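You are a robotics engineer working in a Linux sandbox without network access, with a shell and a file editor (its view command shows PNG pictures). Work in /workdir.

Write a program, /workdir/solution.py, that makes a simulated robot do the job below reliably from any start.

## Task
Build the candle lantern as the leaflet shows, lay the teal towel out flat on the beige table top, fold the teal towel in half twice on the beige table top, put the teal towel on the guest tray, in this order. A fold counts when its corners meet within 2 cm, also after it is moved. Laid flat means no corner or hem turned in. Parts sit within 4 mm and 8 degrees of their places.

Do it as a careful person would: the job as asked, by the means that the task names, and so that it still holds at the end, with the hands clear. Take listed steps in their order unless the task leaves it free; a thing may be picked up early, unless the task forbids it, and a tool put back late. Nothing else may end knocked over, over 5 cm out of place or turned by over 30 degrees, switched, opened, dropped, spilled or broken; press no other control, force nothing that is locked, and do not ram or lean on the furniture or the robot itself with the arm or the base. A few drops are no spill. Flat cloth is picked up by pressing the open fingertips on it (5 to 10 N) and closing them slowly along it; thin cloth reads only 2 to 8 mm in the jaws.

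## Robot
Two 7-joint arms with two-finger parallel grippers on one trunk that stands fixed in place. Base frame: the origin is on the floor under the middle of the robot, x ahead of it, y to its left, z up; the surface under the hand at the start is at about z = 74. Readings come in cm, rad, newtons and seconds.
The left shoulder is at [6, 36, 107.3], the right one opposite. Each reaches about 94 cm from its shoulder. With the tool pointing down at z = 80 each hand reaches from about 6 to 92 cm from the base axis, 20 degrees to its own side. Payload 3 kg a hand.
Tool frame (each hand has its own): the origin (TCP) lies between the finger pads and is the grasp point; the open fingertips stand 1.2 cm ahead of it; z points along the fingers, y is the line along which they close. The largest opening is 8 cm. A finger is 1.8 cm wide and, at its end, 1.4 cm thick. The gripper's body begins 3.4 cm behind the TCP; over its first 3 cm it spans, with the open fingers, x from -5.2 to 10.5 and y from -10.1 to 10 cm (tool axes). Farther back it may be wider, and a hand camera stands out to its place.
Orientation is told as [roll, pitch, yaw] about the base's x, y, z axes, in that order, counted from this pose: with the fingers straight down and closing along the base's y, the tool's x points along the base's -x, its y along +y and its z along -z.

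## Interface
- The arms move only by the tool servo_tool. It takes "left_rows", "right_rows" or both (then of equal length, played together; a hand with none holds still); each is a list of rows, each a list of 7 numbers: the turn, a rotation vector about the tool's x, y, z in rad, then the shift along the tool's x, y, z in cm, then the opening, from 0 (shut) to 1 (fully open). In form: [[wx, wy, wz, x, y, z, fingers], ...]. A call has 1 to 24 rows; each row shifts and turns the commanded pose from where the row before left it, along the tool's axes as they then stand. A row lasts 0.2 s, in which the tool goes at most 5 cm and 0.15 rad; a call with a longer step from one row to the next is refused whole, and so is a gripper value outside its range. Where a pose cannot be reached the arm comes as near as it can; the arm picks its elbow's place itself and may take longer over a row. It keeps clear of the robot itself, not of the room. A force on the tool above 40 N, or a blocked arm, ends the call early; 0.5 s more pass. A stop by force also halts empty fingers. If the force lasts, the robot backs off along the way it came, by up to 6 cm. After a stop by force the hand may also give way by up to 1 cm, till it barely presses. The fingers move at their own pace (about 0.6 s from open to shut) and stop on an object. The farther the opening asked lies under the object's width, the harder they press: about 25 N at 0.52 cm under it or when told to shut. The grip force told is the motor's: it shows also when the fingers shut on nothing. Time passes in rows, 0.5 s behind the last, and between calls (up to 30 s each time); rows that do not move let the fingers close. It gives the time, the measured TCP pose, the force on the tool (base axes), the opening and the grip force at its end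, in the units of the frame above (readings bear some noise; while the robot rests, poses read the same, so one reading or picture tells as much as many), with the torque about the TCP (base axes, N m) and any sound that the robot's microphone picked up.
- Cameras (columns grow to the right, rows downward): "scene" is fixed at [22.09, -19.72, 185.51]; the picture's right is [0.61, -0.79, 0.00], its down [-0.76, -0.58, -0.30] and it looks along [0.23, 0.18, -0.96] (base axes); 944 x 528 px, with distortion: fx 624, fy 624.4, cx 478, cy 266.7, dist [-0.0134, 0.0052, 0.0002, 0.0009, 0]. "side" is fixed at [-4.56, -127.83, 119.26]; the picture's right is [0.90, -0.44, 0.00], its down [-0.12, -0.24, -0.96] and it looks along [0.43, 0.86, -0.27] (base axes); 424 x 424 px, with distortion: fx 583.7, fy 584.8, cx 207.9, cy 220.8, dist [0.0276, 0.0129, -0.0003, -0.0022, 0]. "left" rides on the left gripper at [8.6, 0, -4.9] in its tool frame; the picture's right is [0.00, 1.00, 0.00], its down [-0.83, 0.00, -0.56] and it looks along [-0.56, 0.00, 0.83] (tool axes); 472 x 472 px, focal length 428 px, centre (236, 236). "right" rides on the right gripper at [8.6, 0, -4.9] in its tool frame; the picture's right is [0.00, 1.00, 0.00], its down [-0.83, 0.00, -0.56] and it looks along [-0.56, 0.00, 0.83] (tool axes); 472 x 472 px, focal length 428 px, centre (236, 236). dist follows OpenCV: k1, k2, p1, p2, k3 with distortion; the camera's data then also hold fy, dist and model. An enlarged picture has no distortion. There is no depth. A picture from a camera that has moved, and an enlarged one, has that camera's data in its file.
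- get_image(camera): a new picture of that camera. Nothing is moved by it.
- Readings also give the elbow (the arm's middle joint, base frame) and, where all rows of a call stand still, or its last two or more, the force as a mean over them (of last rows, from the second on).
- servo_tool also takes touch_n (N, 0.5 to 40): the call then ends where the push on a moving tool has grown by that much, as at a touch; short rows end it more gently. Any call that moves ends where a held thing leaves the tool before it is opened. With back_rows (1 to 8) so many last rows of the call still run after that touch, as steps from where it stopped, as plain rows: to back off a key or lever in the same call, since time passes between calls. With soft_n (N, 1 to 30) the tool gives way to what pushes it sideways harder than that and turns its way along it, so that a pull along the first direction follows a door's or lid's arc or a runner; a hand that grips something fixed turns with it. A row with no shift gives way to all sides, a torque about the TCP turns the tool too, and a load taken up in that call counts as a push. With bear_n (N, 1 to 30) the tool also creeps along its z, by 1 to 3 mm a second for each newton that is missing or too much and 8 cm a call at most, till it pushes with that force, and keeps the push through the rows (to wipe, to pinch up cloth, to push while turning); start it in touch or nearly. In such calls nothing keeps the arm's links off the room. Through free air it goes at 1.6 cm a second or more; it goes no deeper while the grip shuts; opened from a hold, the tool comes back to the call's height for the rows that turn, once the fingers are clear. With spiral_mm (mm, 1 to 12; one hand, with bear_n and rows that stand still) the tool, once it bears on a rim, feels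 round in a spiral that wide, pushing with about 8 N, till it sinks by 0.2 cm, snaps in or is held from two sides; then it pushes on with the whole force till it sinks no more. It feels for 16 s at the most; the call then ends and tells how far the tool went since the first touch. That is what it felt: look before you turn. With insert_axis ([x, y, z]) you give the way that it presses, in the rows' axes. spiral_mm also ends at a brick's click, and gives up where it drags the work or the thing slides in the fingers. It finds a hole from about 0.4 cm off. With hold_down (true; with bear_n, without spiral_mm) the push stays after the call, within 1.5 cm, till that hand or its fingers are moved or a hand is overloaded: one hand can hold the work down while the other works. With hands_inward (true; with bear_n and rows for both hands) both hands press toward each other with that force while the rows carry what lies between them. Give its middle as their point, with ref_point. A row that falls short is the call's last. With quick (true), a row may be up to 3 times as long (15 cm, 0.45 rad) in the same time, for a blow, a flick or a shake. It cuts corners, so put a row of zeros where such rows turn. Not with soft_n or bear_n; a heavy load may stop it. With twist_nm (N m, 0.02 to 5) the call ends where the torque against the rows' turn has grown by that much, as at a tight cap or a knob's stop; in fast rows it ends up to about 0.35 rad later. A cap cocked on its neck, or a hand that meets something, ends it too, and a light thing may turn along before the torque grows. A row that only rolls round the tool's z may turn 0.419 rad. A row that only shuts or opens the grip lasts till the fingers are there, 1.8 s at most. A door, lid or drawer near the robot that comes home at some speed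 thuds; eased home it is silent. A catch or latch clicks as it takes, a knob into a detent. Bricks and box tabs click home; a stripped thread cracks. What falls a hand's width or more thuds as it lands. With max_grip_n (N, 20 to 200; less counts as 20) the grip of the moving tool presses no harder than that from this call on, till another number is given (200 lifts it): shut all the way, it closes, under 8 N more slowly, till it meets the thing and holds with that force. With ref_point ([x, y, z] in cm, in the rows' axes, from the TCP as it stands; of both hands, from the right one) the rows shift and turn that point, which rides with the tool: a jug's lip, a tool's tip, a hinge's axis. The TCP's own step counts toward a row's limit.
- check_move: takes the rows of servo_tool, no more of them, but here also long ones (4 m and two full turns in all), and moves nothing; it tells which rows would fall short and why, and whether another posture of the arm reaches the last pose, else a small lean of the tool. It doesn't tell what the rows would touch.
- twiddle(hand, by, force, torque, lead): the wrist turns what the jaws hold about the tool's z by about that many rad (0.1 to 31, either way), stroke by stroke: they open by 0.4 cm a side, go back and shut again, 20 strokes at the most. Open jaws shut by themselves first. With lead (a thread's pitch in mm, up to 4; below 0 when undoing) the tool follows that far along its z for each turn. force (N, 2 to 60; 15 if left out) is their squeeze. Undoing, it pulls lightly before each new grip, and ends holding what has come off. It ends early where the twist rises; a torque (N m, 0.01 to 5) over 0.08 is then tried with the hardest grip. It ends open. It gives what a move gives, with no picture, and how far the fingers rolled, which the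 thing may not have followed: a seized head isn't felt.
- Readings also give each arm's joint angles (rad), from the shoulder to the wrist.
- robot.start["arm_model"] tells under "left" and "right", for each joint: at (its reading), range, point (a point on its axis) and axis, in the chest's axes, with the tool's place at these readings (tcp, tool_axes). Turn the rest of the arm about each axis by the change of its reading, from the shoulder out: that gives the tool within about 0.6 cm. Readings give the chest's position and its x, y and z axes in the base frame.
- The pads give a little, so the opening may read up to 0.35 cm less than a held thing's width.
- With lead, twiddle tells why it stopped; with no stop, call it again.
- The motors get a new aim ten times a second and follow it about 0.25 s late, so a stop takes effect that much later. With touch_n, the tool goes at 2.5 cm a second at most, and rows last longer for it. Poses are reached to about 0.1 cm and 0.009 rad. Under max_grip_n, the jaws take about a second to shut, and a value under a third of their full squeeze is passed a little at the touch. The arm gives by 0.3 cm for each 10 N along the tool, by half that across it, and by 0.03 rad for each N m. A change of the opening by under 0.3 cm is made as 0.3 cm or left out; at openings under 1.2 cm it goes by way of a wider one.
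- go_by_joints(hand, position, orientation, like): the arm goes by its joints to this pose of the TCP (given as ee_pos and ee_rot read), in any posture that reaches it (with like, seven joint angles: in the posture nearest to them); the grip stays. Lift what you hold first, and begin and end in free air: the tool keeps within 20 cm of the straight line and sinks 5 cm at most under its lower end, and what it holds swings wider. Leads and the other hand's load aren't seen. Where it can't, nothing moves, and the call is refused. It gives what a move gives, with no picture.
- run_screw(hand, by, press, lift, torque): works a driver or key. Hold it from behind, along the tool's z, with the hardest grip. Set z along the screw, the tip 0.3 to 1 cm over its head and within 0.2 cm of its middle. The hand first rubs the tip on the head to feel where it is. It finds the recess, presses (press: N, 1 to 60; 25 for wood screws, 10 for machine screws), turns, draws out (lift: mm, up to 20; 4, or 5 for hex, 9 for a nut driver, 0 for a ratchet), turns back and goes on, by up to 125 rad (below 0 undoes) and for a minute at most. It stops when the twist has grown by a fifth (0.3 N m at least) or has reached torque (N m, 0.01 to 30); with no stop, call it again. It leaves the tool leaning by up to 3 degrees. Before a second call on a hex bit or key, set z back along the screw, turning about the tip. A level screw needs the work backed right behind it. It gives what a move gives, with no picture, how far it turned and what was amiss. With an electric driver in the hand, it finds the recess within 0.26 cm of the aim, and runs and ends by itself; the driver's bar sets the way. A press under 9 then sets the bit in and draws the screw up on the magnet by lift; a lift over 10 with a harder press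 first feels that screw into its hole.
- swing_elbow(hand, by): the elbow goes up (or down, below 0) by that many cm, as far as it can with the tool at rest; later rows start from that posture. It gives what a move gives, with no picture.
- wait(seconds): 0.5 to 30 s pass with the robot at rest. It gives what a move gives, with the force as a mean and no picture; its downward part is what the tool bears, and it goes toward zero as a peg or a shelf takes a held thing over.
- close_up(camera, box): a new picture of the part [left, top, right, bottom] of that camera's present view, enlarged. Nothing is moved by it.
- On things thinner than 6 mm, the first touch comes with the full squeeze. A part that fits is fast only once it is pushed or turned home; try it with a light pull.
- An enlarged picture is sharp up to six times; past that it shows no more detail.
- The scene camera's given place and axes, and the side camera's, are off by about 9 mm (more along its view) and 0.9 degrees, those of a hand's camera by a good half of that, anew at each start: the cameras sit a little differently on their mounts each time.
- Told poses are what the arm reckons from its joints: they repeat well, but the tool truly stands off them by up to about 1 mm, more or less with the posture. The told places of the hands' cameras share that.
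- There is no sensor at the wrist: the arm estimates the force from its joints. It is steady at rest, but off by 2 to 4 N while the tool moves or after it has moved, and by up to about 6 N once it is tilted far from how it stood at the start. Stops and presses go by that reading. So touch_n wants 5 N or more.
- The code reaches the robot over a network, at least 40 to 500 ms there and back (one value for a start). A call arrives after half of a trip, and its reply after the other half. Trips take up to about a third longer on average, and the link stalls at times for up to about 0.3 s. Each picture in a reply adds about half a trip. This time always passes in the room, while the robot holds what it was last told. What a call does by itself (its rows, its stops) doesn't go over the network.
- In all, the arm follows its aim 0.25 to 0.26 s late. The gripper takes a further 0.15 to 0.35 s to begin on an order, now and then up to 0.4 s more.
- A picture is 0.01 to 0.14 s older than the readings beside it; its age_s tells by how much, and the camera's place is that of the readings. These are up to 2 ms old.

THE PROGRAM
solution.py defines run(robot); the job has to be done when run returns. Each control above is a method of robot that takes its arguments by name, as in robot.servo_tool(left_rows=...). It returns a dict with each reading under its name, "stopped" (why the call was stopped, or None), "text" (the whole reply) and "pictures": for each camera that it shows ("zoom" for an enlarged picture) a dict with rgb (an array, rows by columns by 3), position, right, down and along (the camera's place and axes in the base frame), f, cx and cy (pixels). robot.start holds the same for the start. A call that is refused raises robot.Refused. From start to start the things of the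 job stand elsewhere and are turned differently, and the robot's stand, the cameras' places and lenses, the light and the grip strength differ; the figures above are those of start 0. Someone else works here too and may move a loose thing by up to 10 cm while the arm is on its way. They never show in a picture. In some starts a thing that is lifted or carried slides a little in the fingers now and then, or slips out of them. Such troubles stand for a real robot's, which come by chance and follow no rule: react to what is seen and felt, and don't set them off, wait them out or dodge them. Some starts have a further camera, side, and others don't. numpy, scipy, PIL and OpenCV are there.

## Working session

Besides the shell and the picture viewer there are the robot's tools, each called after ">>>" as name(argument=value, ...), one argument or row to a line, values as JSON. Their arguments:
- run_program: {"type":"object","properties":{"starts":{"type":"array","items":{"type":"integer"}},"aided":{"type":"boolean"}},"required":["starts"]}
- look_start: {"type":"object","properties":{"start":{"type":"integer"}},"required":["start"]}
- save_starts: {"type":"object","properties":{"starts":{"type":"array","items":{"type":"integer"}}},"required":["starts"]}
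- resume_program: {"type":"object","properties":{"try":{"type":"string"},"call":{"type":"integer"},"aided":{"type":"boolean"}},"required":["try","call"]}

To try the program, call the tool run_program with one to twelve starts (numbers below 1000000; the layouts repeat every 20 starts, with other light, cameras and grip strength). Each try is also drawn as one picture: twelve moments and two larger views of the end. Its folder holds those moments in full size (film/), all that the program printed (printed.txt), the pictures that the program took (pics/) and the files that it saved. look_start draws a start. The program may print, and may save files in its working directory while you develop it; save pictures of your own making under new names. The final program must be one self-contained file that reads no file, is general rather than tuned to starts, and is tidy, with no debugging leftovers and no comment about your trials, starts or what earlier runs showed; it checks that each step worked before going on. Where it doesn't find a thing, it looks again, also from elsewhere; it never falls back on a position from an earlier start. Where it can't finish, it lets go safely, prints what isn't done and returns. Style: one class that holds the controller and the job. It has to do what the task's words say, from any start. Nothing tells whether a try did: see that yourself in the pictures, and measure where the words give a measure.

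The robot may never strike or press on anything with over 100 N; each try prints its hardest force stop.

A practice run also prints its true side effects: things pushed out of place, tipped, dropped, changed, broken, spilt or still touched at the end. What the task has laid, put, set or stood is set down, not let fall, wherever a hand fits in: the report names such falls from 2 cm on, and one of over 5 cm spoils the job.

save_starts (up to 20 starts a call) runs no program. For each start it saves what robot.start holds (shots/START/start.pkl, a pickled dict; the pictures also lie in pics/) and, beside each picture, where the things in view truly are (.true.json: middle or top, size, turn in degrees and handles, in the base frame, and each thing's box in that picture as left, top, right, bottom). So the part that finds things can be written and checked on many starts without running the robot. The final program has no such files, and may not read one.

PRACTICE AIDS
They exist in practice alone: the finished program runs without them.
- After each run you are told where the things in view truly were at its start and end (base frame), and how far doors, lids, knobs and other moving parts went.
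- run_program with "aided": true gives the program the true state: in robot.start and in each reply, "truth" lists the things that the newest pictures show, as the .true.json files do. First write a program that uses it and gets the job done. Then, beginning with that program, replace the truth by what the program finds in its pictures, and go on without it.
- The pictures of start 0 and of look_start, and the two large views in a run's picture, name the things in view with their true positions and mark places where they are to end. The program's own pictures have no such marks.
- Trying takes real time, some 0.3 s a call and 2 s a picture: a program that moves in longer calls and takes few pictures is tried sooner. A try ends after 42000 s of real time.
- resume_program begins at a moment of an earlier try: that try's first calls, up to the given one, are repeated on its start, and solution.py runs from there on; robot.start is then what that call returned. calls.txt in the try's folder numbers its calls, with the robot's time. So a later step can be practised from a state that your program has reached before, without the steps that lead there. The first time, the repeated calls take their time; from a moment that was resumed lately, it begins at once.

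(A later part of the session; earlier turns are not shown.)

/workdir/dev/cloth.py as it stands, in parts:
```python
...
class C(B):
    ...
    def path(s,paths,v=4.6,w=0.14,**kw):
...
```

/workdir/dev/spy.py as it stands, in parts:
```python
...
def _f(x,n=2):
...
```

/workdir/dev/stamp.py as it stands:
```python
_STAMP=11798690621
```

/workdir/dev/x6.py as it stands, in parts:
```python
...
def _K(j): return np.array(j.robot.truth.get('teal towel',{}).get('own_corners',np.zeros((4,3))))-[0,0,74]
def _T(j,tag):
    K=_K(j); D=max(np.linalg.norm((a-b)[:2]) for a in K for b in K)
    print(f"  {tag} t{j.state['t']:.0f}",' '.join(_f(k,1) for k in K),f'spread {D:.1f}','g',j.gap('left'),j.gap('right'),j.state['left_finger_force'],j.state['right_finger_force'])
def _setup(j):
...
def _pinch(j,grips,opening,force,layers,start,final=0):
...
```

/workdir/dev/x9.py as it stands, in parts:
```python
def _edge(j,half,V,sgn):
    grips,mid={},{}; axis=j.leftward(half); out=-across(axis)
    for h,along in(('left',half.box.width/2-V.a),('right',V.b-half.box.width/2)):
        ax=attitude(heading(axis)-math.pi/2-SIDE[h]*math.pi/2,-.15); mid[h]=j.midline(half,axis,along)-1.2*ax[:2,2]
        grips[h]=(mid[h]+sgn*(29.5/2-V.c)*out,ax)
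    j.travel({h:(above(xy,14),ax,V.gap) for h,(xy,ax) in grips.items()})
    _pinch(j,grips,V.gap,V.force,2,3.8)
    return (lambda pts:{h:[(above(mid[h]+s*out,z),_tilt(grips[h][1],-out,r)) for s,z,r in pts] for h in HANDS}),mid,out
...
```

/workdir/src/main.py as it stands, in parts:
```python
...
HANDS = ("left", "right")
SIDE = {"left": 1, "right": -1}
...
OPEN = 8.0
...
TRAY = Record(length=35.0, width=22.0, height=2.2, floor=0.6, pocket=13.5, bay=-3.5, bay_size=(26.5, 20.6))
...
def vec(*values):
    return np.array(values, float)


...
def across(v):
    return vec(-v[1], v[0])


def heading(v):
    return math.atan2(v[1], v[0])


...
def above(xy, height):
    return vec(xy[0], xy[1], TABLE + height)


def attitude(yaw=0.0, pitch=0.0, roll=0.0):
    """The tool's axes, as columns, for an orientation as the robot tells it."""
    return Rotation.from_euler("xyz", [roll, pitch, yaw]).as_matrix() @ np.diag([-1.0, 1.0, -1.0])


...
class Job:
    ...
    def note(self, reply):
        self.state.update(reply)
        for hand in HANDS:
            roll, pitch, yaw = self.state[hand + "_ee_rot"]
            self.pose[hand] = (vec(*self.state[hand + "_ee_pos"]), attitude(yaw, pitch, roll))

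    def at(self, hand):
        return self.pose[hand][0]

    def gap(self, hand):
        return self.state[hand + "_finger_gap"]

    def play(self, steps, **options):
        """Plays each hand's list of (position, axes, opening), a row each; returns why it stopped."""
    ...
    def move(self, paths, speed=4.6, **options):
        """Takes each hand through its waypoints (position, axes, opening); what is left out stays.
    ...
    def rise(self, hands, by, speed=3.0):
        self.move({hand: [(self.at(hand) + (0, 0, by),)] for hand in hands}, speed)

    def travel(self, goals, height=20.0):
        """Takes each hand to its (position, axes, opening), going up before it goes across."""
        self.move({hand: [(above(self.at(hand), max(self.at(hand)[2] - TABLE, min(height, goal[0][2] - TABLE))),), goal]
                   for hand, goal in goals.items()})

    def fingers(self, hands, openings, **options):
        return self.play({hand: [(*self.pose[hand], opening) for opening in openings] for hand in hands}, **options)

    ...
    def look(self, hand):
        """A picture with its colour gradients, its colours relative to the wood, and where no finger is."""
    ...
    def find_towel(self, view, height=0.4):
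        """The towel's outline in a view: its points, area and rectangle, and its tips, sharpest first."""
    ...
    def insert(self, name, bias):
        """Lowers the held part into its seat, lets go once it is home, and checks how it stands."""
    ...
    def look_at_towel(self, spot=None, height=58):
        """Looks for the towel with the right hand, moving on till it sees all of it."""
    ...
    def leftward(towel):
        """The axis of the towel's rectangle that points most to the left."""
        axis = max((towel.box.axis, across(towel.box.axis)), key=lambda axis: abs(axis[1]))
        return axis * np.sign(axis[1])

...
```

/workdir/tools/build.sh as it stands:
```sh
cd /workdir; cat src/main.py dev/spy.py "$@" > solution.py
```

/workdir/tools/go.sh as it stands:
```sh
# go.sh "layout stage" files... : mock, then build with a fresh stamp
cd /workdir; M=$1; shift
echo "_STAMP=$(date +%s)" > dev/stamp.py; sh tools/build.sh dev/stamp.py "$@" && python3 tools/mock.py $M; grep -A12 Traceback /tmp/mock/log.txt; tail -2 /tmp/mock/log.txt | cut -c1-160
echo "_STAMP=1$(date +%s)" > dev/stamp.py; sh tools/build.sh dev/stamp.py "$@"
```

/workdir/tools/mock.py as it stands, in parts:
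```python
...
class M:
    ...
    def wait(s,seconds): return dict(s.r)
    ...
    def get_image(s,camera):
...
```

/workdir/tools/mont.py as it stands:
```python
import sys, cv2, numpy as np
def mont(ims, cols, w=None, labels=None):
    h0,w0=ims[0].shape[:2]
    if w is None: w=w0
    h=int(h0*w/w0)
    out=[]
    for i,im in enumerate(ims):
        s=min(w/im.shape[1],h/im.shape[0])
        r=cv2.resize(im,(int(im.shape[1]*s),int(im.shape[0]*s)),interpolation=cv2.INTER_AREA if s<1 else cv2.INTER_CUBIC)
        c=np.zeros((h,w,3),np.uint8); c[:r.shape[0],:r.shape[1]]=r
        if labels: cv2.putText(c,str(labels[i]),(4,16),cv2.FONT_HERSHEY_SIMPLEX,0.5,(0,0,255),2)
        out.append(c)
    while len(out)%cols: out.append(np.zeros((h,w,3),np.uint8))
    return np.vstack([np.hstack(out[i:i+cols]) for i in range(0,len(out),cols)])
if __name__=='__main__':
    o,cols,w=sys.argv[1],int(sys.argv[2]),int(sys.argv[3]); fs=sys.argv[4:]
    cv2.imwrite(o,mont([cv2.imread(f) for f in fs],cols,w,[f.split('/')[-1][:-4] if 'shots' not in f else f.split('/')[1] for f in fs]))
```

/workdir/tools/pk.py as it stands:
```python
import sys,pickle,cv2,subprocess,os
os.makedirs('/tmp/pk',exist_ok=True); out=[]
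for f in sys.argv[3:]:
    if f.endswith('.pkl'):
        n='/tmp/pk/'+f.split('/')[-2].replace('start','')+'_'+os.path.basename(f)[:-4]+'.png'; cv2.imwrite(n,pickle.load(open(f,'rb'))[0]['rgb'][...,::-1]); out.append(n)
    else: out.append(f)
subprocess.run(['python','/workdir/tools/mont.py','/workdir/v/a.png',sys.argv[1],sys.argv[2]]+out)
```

```bash
cd /workdir
cat > dev/x12.py <<'E'
def _snap(j,tag,cam='right'):
    j.robot.stack+= [tag,'s']; j.robot.get_image(camera=cam); del j.robot.stack[-2:]
def _low(j,half,V):
    grips,hem={},{}; axis=j.leftward(half); out=-across(axis); A,O=((half.points-half.box.middle)@np.c_[axis,out]).T
    for h,along in(('left',half.box.width/2-V.a),('right',V.b-half.box.width/2)):
        ax=attitude(heading(axis)-math.pi/2-SIDE[h]*math.pi/2,-.25); base=half.box.middle+along*axis-1.2*ax[:2,2]
        o=O[np.abs(A-along)<1]; lo,hi=np.percentile(o,[1,99]); print(h,'edges',_f(base+lo*out),_f(base+hi*out))
        grips[h]=(base+(hi-V.c)*out,ax); hem[h]=base+(lo+V.drag)*out
    j.travel({h:(above(xy,14),ax,V.gap) for h,(xy,ax) in grips.items()})
    _pinch(j,grips,V.gap,V.force,2,3.8)
    P=lambda pts:{h:[(above(hem[h]+s*out,z),) for s,z in pts] for h in HANDS}
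    j.move(P(V.up),3); _T(j,'mid')
    K=_K(j); d=np.mean([k[0] for k in K if abs(k[2])<1.5] or [hem['left'][0]])-hem['left'][0]; print('   hem moved',round(d,2))
    for h in HANDS: hem[h]=hem[h]+d*out
    j.move(P(V.down),2); _T(j,'low'); print('   TCP',_f(j.at('left'),1))
    g0=1.2; j.play({h:[(j.at(h)+(*(out*(g-g0)/2),0),j.pose[h][1],g) for g in np.linspace(1.6,V.wide,7)] for h in HANDS}); _T(j,'open'); _snap(j,'open','left')
    for h in HANDS: j.held[h]=None
    j.move({h:[(j.at(h)+(*(-s*out),z),) for s,z in((3,.5),(6,3),(6,10))] for h in HANDS},2); _T(j,'gone')
    return j.look_at_towel((hem['left']+hem['right'])/2+8*out,42)
def _spine(j,p,V,tray):
    axis=j.leftward(p); out=-across(axis); A,O=((p.points-p.box.middle)@np.c_[axis,out]).T
    o=np.percentile(O[A<-6],99)-V.k; end=np.percentile(A[np.abs(O-o)<1.5],.5)
    inner=p.box.middle+o*out+(end+V.m)*axis; flat=attitude(heading(axis)-math.pi/2); print('   inner',_f(inner))
    def pose(g,z):
        roll=V.roll; ax=_tilt(flat,-axis,roll)
        return above(inner,z)-ax[:,1]*g/2-1.2*ax[:,2],ax,g
    j.travel({'right':pose(V.g,14)}); j.move({'right':[pose(V.g,5)]},3); rest=j.state['right_wrist_force'][2]
    j.move({'right':[pose(V.g,1.0)]},.5,touch_n=8); z=j.at('right')[2]-pose(V.g,0)[0][2]; print('   inner tip z',round(z,2))
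    gs=[V.g]*2+list(np.arange(V.g-.4,2.2,-.4))
    j.play({'right':[pose(g,z) for g in gs]+[(*pose(2,z)[:2],0)]*2},bear_n=V.kforce+float(np.clip(rest-.5,-1.5,2.5)))
    j.held['right']='towel'; _T(j,'closed'); _snap(j,'closed'); xy=j.at('right')[:2]
    if tray: way=-j.tray.axis; mid=j.tray.middle+TRAY.bay*j.tray.axis
    else: way=vec(0,-1); mid=vec(52,2)
    L=23.1-V.m; H=L+1.4+.6*tray; ax=attitude(heading(-way)-math.pi/2); at=lambda a,h:above(mid-a*way,h); e=V.m-1-11.5
    j.move({'right':[(above(xy,6),),(above(xy+3*axis,10),flat),(above(xy+8*axis,H+1.5),),(at(2,H+2.5)+(0,12*tray,0),ax),(at(5,H+2),),(at(8,H+.8),)]},2.5)
    j.note(j.robot.wait(seconds=1.5)); _T(j,'hang'); _snap(j,'hang')
    j.move({'right':[(at(*q),) for q in((6.5,H),(1,H-2.7),(e+2,8),(e,5.2))]},3); _T(j,'low')
    j.move({'right':[(at(e,2.8+.6*tray),)]},0.5,touch_n=6)
    j.play({'right':[(j.at('right')+(*(way*(g-1.8)/2),0),ax,g) for g in np.linspace(2.2,OPEN,9)]}); j.held['right']=None
    j.rise(['right'],8,2); _T(j,'placed')
    return j.look_at_towel(mid,42)
def _job(j):
    _setup(j); half=j.find_towel(j.look('right')); _T(j,'half')
    V=Record(a=2.5,b=3.0,c=2.0,gap=5.0,force=10,drag=2.0,up=[(22,5.5),(17,6.5),(9,7)],down=[(5.5,6),(4.8,4.0)],wide=5.5,k=8,m=6.0,g=7.0,roll=-.17,kforce=10)
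    _spine(j,_low(j,half,V),V,0)
E
python3 - <<'E'
import sys; sys.path.insert(0,'/workdir/src')
from main import *
def _tilt(ax,way,a): return Rotation.from_rotvec(a*vec(*across(way),0)).as_matrix()@ax
for r in(.17,-.17): ax=_tilt(attitude(),vec(0,-1),r); print(r,'y axis',ax[:,1].round(2),'z',ax[:,2].round(2))
E
```

```text
0.17 y axis [0.   0.99 0.17] z [ 0.    0.17 -0.99]
-0.17 y axis [ 0.    0.99 -0.17] z [ 0.   -0.17 -0.99]
```

```bash
cd /workdir; sed -i 's/roll=V.roll; ax=/roll=min(.36,V.roll\/g); ax=/; s/roll=-.17/roll=1.25/' dev/x12.py; sh tools/go.sh "18 3" dev/x6.py dev/x12.py
```

```text
48s #28 look_at_towel  -> towel(area 343 22.6x15.2 at [56.0 -5.2] ax [-1.00 0.00] tips [45 -12]108 [45 3]108 [67 3]108 [67 -12]128) v6 T 
END 48.5 real 0
```

>>> resume_program(
  try="runs/020_start18",
  call=154,
  aided=true,
)

```text
start 18: the program ran to its end; ended at 346 s after 30 calls; force stops 0; side effects: none; picture: runs/032_start18/film.png
truly, at the start (base frame, cm): brass candle cup middle [45.7, 14.0, 75.1], turned 26.0 degrees; votive candle middle [77.5, 14.0, 76.7], turned 110.0 degrees; amber glass chimney middle [68.1, 30.9, 78.2], turned -30.0 degrees; teal towel middle [64.9, -14.2, 76.1], its own corners [[61.0, -8.5, 74.3], [74.8, -5.3, 75.4], [67.1, -28.9, 74.3], [53.9, -10.4, 75.0]], 28% lying open; beige table top top [73.4, -14.0, 74.0], turned -90.0 degrees; guest tray top [56.9, -48.5, 74.6], turned -90.0 degrees; guest tray middle [60.4, -48.5, 75.1], turned -90.0 degrees; leaflet middle [93.0, -2.0, 87.3], turned -86.0 degrees
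truly, at the end (base frame, cm): brass candle cup middle [74.0, -48.4, 75.7], turned 26.0 degrees; votive candle middle [74.0, -48.3, 77.7], turned 110.0 degrees; amber glass chimney middle [74.0, -48.3, 79.2], turned -30.0 degrees; teal towel middle [53.7, 2.6, 75.9], its own corners [[55.6, 14.1, 74.6], [45.7, 3.0, 74.3], [45.3, 1.9, 74.3], [66.3, 4.0, 74.3]], 29% lying open; beige table top top [73.4, -14.0, 74.0], turned -90.0 degrees; guest tray top [56.9, -48.5, 74.6], turned -90.0 degrees
```

```bash
cd /workdir; d=$(ls -d runs/* | tail -1); cut -c1-200 $d/log.txt; python3 tools/pk.py 5 340 $d/p00[2-6]*.pkl
```

```text
  half t284 [69.8 16.3 0.8] [40.2 16.2 0.7] [40.2 15.3 0.3] [69.8 15.6 0.3] spread 29.6 g 7.99 7.99 0.0 0.0
left edges [40.15 14.55] [69.95 14.55]
right edges [40.35 -3.95] [70.12 -3.95]
  closed t300 [68.4 16.1 0.9] [42.4 16.3 0.7] [42.3 15.4 0.3] [71.2 15.1 0.3] spread 28.9 g 0.79 0.58 6.3 18.1
  mid t303 [51.3 16.3 5.8] [42.5 16.4 0.7] [42.4 15.5 0.3] [66.8 5.2 0.3] spread 26.8 g 0.67 0.55 3.4 17.0
   hem moved 8.42
  low t305 [55.7 16.2 3.1] [42.5 16.4 0.7] [42.4 15.5 0.3] [67.7 5.9 0.3] spread 27.3 g 0.67 0.55 3.2 16.0
   TCP [55.4 14.5 78.1]
  open t307 [58.4 15.6 1.9] [42.5 16.4 0.7] [42.4 15.5 0.3] [67.7 5.7 0.3] spread 27.4 g 5.47 5.54 0.1 0.4
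  gone t310 [57.3 15.0 2.4] [42.8 17.1 0.7] [42.6 16.2 0.3] [66.8 4.3 0.3] spread 27.2 g 5.47 5.54 0.1 0.0
   SHORT right ['look_at_towel'] [54.5 4.1 126.1] [56.1 4.3 121.5] [0.497, 0.794, 0.279, 0.483, 0.073, 2.183, 0.757]
319s #16 look_at_towel  -> towel(area 461 25.5x24.0 at [53.6 4.4] ax [-0.99 0.12] tips [43 18]107 [41 -3]108 [67 5]109 [52 -7]121 [56 -6]128 [59 16]138) v4 T [57.3 15.0 2.4] [42.8 17.1 0.7] [42.6 16.2
   inner [49.19 -0.04]
   inner tip z 1.57
  closed t330 [57.5 15.5 2.4] [43.1 17.7 0.7] [42.9 16.8 0.3] [67.3 4.9 0.3] spread 27.4 g 7.97 0.67 0.1 18.8
  hang t336 [56.3 13.8 0.3] [45.5 3.7 0.3] [44.9 2.9 0.5] [66.3 4.1 0.3] spread 21.4 g 7.97 0.62 0.0 17.0
  low t338 [55.7 14.1 0.6] [45.7 3.1 0.3] [45.5 1.7 0.3] [66.3 4.0 0.3] spread 20.9 g 7.97 0.62 0.0 17.7
  placed t344 [55.6 14.1 0.6] [45.7 3.0 0.3] [45.3 1.9 0.3] [66.3 4.0 0.3] spread 21.1 g 7.97 7.99 0.1 0.1
346s #30 look_at_towel  -> towel(area 391 26.0x20.7 at [53.2 2.1] ax [0.73 0.69] tips [66 4]116 [66 8]124 [53 16]129 [45 -7]131 [42 6]134) v7 T [55.6 14.1 0.6] [45.7 3.0 0.3] [45.3 1.9 0.3] [66.3 4.0 
END 346.2 real 467
```

View /workdir/v/a.png

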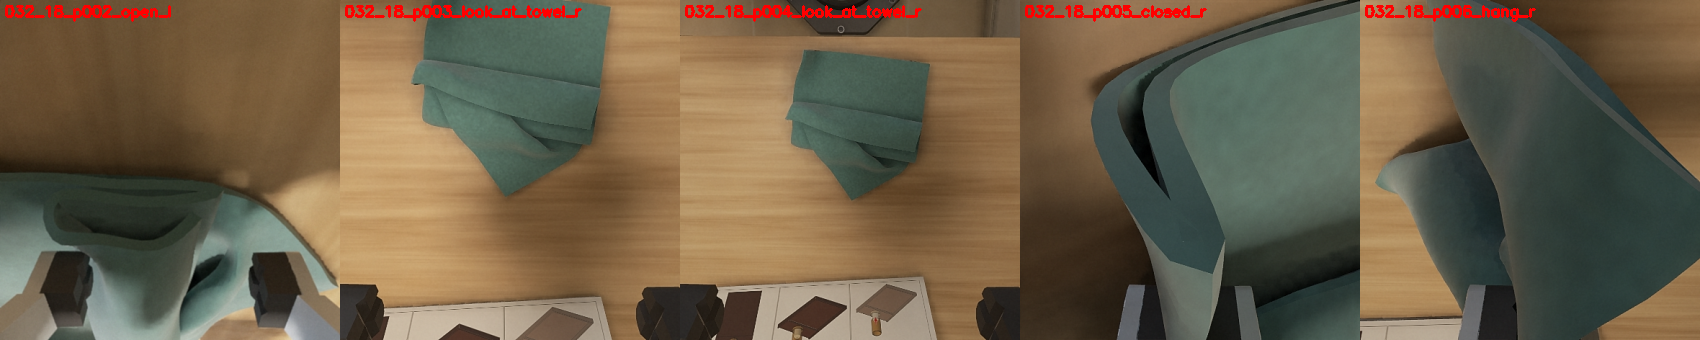

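```bash
cd /workdir
python3 - <<'E'
s=open('dev/x12.py').read()
a=s.index('def _low'); b=s.index('def _spine')
s=s[:a]+'''def _edge(j,grips,out,g,drop,layers,force):
    """grips: hand -> (spot of the inner fingertip, axes)"""
    def pose(h,g,z):
        xy,ax=grips[h]; ax=_tilt(ax,out,min(.36,drop/g)); y=ax[:,1]*np.sign(ax[:2,1]@out)
        return above(xy,z)+y*g/2-1.2*ax[:,2],ax,g
    j.travel({h:pose(h,g,13) for h in grips}); j.move({h:[pose(h,g,1.6+.6*layers)] for h in grips},3)
    rest=np.mean([j.state[h+'_wrist_force'][2] for h in grips])
    j.move({h:[pose(h,g,.35*layers-.3)] for h in grips},.5,touch_n=8); z={h:j.at(h)[2]-pose(h,g,0)[0][2] for h in grips}; print('   inner tip z',_f(z))
    gs=[g]*2+list(np.arange(g-.36,.65+.45*layers,-.36))
    r=j.play({h:[pose(h,v,z[h]) for v in gs]+[(*pose(h,gs[-1]-.4,z[h])[:2],0)]*3 for h in grips},bear_n=force+float(np.clip(rest-.5,-1.5,2.5)))
    if r: j.fingers(grips,[0])
    for h in grips: j.held[h]='towel'
    _T(j,'closed'); print('   TCP',[_f(j.at(h),1) for h in grips])
def _low(j,half,V):
    grips,hem={},{}; axis=j.leftward(half); out=-across(axis); A,O=((half.points-half.box.middle)@np.c_[axis,out]).T
    for h,along in(('left',half.box.width/2-V.a),('right',V.b-half.box.width/2)):
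        ax=attitude(heading(axis)-math.pi/2-SIDE[h]*math.pi/2,-.25); base=half.box.middle+along*axis
        o=O[np.abs(A-along)<1]; lo,hi=np.percentile(o,[1,99]); print(h,'edges',_f(base+lo*out),_f(base+hi*out))
        grips[h]=(base+(hi-V.m2)*out,ax); hem[h]=base+lo*out-1.2*ax[:2,2]
    _edge(j,grips,out,V.m2+.8,.6,2,V.force)
    P=lambda pts:{h:[(above(hem[h]+s*out,z),_tilt(grips[h][1],-out,r)) for s,z,r in pts] for h in HANDS}
    j.move(P(V.up),2.5); _T(j,'mid')
    if min(j.gap(h) for h in HANDS)<.72: raise RuntimeError('one layer')
    j.move(P(V.down),2); _T(j,'low'); print('   TCP',_f(j.at('left'),1)); _snap(j,'low','left')
    g0=1.2; j.play({h:[(j.at(h)+(*(out*(g-g0)/2),0),j.pose[h][1],g) for g in np.linspace(1.6,V.wide,7)] for h in HANDS}); _T(j,'open'); _snap(j,'open','left')
    for h in HANDS: j.held[h]=None
    j.move({h:[(j.at(h)+(*(-s*out),z),) for s,z in((3,.5),(6,3),(6,10))] for h in HANDS},2); _T(j,'gone')
    return j.look_at_towel((hem['left']+hem['right'])/2+8*out,42)
'''+s[b:]
a=s.index("    def pose(g,z):\n        roll"); b=s.index("_snap(j,'closed')")
s=s[:a]+"    _edge(j,{'right':(inner,flat)},-axis,V.m+.8,1.2,4,V.kforce); "+s[b:]
a=s.index('    V=Record')
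s=s[:a]+'''    V=Record(a=2.5,b=3.0,m2=4.6,force=10,up=[(24.5,4,-.1),(22,5.8,0),(17,6.5,0),(9,7,0)],down=[(5.5,6,0),(4.8,4.0,0)],wide=5.5,k=8,m=6.0,kforce=10)
    _spine(j,_low(j,half,V),V,0)
'''
open('dev/x12.py','w').write(s)
E
sh tools/go.sh "18 3" dev/x6.py dev/x12.py
```

```text
48s #28 look_at_towel  -> towel(area 343 22.6x15.2 at [56.0 -5.2] ax [-1.00 0.00] tips [45 -12]108 [45 3]108 [67 3]108 [67 -12]128) v7 T 
END 48.2 real 0
```

>>> resume_program(
  try="runs/020_start18",
  call=154,
  aided=true,
)

```text
start 18: the program ran to its end; ended at 341 s after 30 calls; force stops 1, the hardest at 40 N; side effects: none; picture: runs/033_start18/film.png
truly, at the start (base frame, cm): brass candle cup middle [45.7, 14.0, 75.1], turned 26.0 degrees; votive candle middle [77.5, 14.0, 76.7], turned 110.0 degrees; amber glass chimney middle [68.1, 30.9, 78.2], turned -30.0 degrees; teal towel middle [64.9, -14.2, 76.1], its own corners [[61.0, -8.5, 74.3], [74.8, -5.3, 75.4], [67.1, -28.9, 74.3], [53.9, -10.4, 75.0]], 28% lying open; beige table top top [73.4, -14.0, 74.0], turned -90.0 degrees; guest tray top [56.9, -48.5, 74.6], turned -90.0 degrees; guest tray middle [60.4, -48.5, 75.1], turned -90.0 degrees; leaflet middle [93.0, -2.0, 87.3], turned -86.0 degrees
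truly, at the end (base frame, cm): brass candle cup middle [74.0, -48.4, 75.7], turned 26.0 degrees; votive candle middle [74.0, -48.3, 77.7], turned 110.0 degrees; amber glass chimney middle [74.0, -48.3, 79.2], turned -30.0 degrees; teal towel middle [52.4, 1.4, 75.5], its own corners [[43.8, 11.1, 75.1], [44.5, 8.5, 74.3], [45.6, 4.9, 74.3], [47.3, 12.0, 75.4]], 25% lying open; beige table top top [73.4, -14.0, 74.0], turned -90.0 degrees; guest tray top [56.9, -48.5, 74.6], turned -90.0 degrees
```

```bash
cd /workdir; d=$(ls -d runs/* | tail -1); cut -c1-200 $d/log.txt; python3 tools/pk.py 3 400 $d/p00[2-7]*.pkl
```

```text
  half t284 [69.8 16.3 0.8] [40.2 16.2 0.7] [40.2 15.3 0.3] [69.8 15.6 0.3] spread 29.6 g 7.99 7.99 0.0 0.0
left edges [40.15 14.25] [69.95 14.25]
right edges [40.35 -3.65] [70.12 -3.65]
   inner tip z {lef:1.13 rig:1.07}
  closed t296 [67.3 16.1 1.9] [40.8 16.2 0.7] [40.7 15.3 0.3] [66.4 15.2 0.3] spread 26.6 g 0.96 0.91 23.6 25.7
   TCP ['[66.7 14.4 76.0]', '[67.1 -3.9 76.0]']
  mid t298 [49.5 16.2 6.8] [40.5 16.2 0.7] [40.4 15.3 0.3] [49.2 15.3 5.1] spread 9.1 g 0.91 0.86 22.3 25.3
  low t300 [45.6 16.1 4.2] [40.4 16.3 1.0] [40.4 15.4 0.3] [45.2 15.2 2.5] spread 5.2 g 0.91 0.86 22.0 25.1
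   TCP [45.0 14.5 78.0]
  open t302 [47.4 15.8 4.7] [40.4 16.3 0.7] [40.4 15.3 0.3] [47.6 15.6 3.2] spread 7.2 g 5.5 5.47 0.0 0.0
  gone t304 [39.4 15.6 1.9] [40.4 16.3 0.8] [40.4 15.3 0.3] [42.2 15.4 3.2] spread 2.8 g 5.5 5.47 0.0 0.1
313s #15 look_at_towel  -> towel(area 359 23.8x16.5 at [47.4 4.7] ax [-0.02 1.00] tips [39 16]113 [56 17]116 [55 -6]118 [41 -5]125 [43 -7]140) v4 T [39.4 15.6 1.9] [40.4 16.3 0.8] [40.4 15.3 0.3] [42.
   inner [46.86 -0.36]
   inner tip z {rig:1.59}
   !! #19 stopped in row 12 (right hand): the force on the tool passed its limit at 40 N (the readings are from after th
  closed t324 [39.1 14.4 1.7] [40.1 15.2 0.8] [40.1 14.3 0.3] [41.9 14.3 3.2] spread 2.8 g 7.99 1.08 0.0 25.0
   TCP ['[47.0 -2.4 76.5]']
  hang t330 [44.8 12.6 1.2] [44.4 8.5 0.4] [45.5 4.8 0.3] [47.8 12.7 1.4] spread 8.2 g 7.99 0.98 0.2 21.6
  low t332 [43.6 10.1 1.1] [44.4 7.6 0.3] [45.6 3.9 0.3] [47.0 11.2 1.4] spread 7.4 g 7.99 0.98 0.1 21.6
  placed t338 [43.8 11.1 1.1] [44.5 8.5 0.3] [45.6 4.9 0.3] [47.3 12.0 1.4] spread 7.3 g 7.99 7.99 0.0 0.1
340s #30 look_at_towel  -> towel(area 347 22.9x17.2 at [52.2 1.0] ax [-0.03 1.00] tips [44 12]108 [60 -9]110 [48 13]138 [46 -9]140 [58 13]147 [61 9]153) v7 T [43.8 11.1 1.1] [44.5 8.5 0.3] [45.6 4.9 0
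END 340.4 real 430
```

View /workdir/v/a.png

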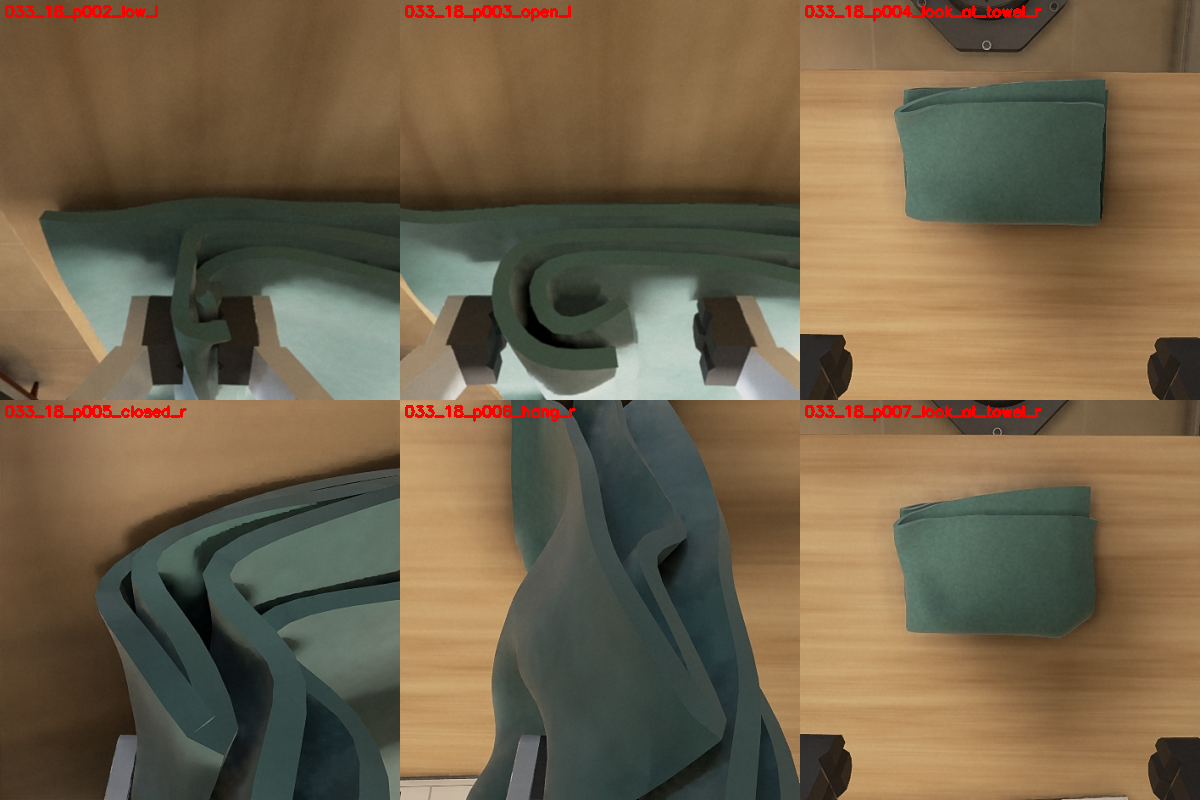

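```bash
cd /workdir
python3 - <<'E'
s=open('dev/x12.py').read()
s=s.replace("min(.36,drop/g)","min(.25,drop/g)")
a=s.index("    j.move(P(V.up),2.5)"); b=s.index("    g0=1.2; j.play")
s=s[:a]+'''    for h in HANDS: hem[h]=hem[h]+V.off*out
    j.move(P(V.lift),3); j.note(j.robot.wait(seconds=1.5)); _T(j,'hang'); print('   TCP',_f(j.at('left'),1),j.state['left_joint angles'],j.state['right_joint angles'])
    if min(j.gap(h) for h in HANDS)<.62: raise RuntimeError('one layer')
    j.move(P(V.lay),4.8); _T(j,'laid'); print('   TCP',_f(j.at('left'),1),'hem want',_f(hem['left']))
    K=_K(j); d=K[2][0]-hem['left'][0] if K[2][2]>-1 else 0
    for h in HANDS: hem[h]=hem[h]+d*out
    j.move(P(V.down),2.5); _T(j,'low'); print('   TCP',_f(j.at('left'),1)); _snap(j,'low','left')
'''+s[b:]
s=s.replace("L=23.1-V.m; H=L+1.4+.6*tray","H=V.H+.6*tray").replace("((6.5,H),(1,H-2.7),(e+2,8),(e,5.2))]},3)","((8,H),(1,H-2.7),(e+2.5,9),(e,5.2))]},4)").replace("(at(5,H+2),),(at(8,H+.8),)","(at(7,H+2),),(at(11,H+.8),)")
a=s.index('    V=Record')
s=s[:a]+'''    r=.35
    V=Record(a=2.5,b=3.0,m2=4.6,force=10,off=5,lift=[(19.5,4,-.1),(15,9,0),(3,22,.2),(-3,28.5,r),(-6,28,r)],lay=[(-3,27,r),(5,24.2,r),(15,14,r),(21,7,r),(24,4.8,r)],
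        down=[(21,7.5,r),(15.5,11.5,r),(9,9.5,r),(5,6.2,r),(3.8,4.4,r)],wide=5.5,k=10,m=6.0,kforce=10,H=21)
    _spine(j,_low(j,half,V),V,0)
'''
open('dev/x12.py','w').write(s)
E
sh tools/go.sh "18 3" dev/x6.py dev/x12.py
```

```text
54s #30 look_at_towel  -> towel(area 343 22.6x15.2 at [56.0 -5.2] ax [-1.00 0.00] tips [45 -12]108 [45 3]108 [67 3]108 [67 -12]128) v7 T 
END 53.699999999999996 real 0
```

```bash
cd /workdir; sed -i 's/(5,6.2,r),(3.8,4.4,r)/(4.5,6.2,r),(3.2,4.4,r)/' dev/x12.py; sh tools/go.sh "18 3" dev/x6.py dev/x12.py
```

```text
54s #30 look_at_towel  -> towel(area 343 22.6x15.2 at [56.0 -5.2] ax [-1.00 0.00] tips [45 -12]108 [45 3]108 [67 3]108 [67 -12]128) v7 T 
END 53.9 real 0
```

>>> resume_program(
  try="runs/020_start18",
  call=154,
  aided=true,
)

```text
start 18: the program ran to its end; ended at 315 s after 14 calls; force stops 0; side effects: none; picture: runs/034_start18/film.png
truly, at the start (base frame, cm): brass candle cup middle [45.7, 14.0, 75.1], turned 26.0 degrees; votive candle middle [77.5, 14.0, 76.7], turned 110.0 degrees; amber glass chimney middle [68.1, 30.9, 78.2], turned -30.0 degrees; teal towel middle [64.9, -14.2, 76.1], its own corners [[61.0, -8.5, 74.3], [74.8, -5.3, 75.4], [67.1, -28.9, 74.3], [53.9, -10.4, 75.0]], 28% lying open; beige table top top [73.4, -14.0, 74.0], turned -90.0 degrees; guest tray top [56.9, -48.5, 74.6], turned -90.0 degrees; guest tray middle [60.4, -48.5, 75.1], turned -90.0 degrees; leaflet middle [93.0, -2.0, 87.3], turned -86.0 degrees
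truly, at the end (base frame, cm): brass candle cup middle [74.0, -48.4, 75.7], turned 26.0 degrees; votive candle middle [74.0, -48.3, 77.7], turned 110.0 degrees; amber glass chimney middle [74.0, -48.3, 79.2], turned -30.0 degrees; teal towel middle [51.4, 5.6, 75.2], its own corners [[43.7, 16.1, 75.5], [44.5, 16.6, 74.8], [44.8, 15.8, 74.3], [46.4, 15.7, 77.4]], 27% lying open; beige table top top [73.4, -14.0, 74.0], turned -90.0 degrees; guest tray top [56.9, -48.5, 74.6], turned -90.0 degrees
```

```bash
cd /workdir; d=$(ls -d runs/* | tail -1); cut -c1-200 $d/log.txt; python3 tools/pk.py 3 400 $d/p00[2-7]*.pkl
```

```text
  half t284 [69.8 16.3 0.8] [40.2 16.2 0.7] [40.2 15.3 0.3] [69.8 15.6 0.3] spread 29.6 g 7.99 7.99 0.0 0.0
left edges [40.15 14.25] [69.95 14.25]
right edges [40.35 -3.65] [70.12 -3.65]
   inner tip z {lef:1.08 rig:1.09}
  closed t296 [67.0 16.0 1.8] [40.7 16.3 0.7] [40.6 15.3 0.3] [66.4 15.3 0.2] spread 26.4 g 0.98 0.89 22.5 25.7
   TCP ['[66.4 14.4 75.8]', '[66.8 -3.9 75.9]']
  hang t301 [39.5 16.2 28.0] [38.2 16.3 0.4] [40.4 15.5 0.3] [39.9 15.4 26.2] spread 2.3 g 0.94 0.82 20.8 25.3
   TCP [39.0 14.6 101.6] [0.23, -0.6, 0.44, 2.899, 0.613, 0.431, -1.477] [0.318, -0.356, 0.508, 2.717, 0.304, 0.337, -1.045]
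  laid t304 [69.6 16.0 5.2] [44.6 16.6 0.7] [44.9 15.8 0.3] [70.1 15.3 3.4] spread 25.5 g 0.94 0.82 20.2 25.1
   TCP [69.2 14.5 78.8] hem want [45.15 14.55]
  low t307 [48.5 16.1 4.9] [44.5 16.6 0.7] [44.8 15.8 0.3] [49.0 15.4 3.1] spread 4.7 g 0.94 0.82 20.5 25.1
   TCP [48.0 14.6 78.5]
  open t309 [47.1 15.0 6.3] [44.5 16.6 0.7] [44.9 15.7 0.3] [49.6 14.7 5.3] spread 5.4 g 5.54 5.5 0.0 0.1
  gone t312 [43.7 16.1 1.5] [44.5 16.6 0.8] [44.8 15.8 0.3] [46.4 15.7 3.4] spread 2.7 g 5.54 5.5 0.1 0.1
   !! #14 stopped in row 5 (left hand): the arm was blocked (forearm on something outside); the commanded pose is now th
315s #14 look_at_towel  -> RAISED stopped in row 5 (left hand): the arm was blocked (forearm o v3 T [43.7 16.1 1.5] [44.5 16.6 0.8] [44.8 15.8 0.3] [46.4 15.7 3.4] open 0.27
Traceback (most recent call last):
  File "solution.py", line 1080, in run
    try: _job(j)
         ~~~~^^^
  File "solution.py", line 1201, in _job
    _spine(j,_low(j,half,V),V,0)
             ~~~~^^^^^^^^^^
  File "solution.py", line 1180, in _low
    return j.look_at_towel((hem['left']+hem['right'])/2+8*out,42)
           ~~~~~~~~~~~~~~~^^^^^^^^^^^^^^^^^^^^^^^^^^^^^^^^^^^^^^^
  File "solution.py", line 1033, in w
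    r=fn(self,*a,**k); out=_f(r);
  File "solution.py", line 646, in look_at_towel
    self.park("left")
    ~~~~~~~~~^^^^^^^^
  File "solution.py", line 196, in park
    self.travel({hand: (home, attitude(), OPEN)})
    ~~~~~~~~~~~^^^^^^^^^^^^^^^^^^^^^^^^^^^^^^^^^^
  File "solution.py", line 186, in travel
    self.move({hand: [(above(self.at(hand), max(self.at(hand)[2] - TABLE, min(height, goal[0][2] - TABLE))),), goal]
    ~~~~~~~~~^^^^^^^^^^^^^^^^^^^^^^^^^^^^^^^^^^^^^^^^^^^^^^^^^^^^^^^^^^^^^^^^^^^^^^^^^^^^^^^^^^^^^^^^^^^^^^^^^^^^^^^
  File "solution.py", line 1068, in _move
    r=_mv(self,paths,*a,**o)
  File "solution.py", line 178, in move
    raise RuntimeError(stopped)
RuntimeError: stopped in row 5 (left hand): the arm was blocked (forearm on something outside); the commanded pose is now the measured one
END 314.6 real 208
```

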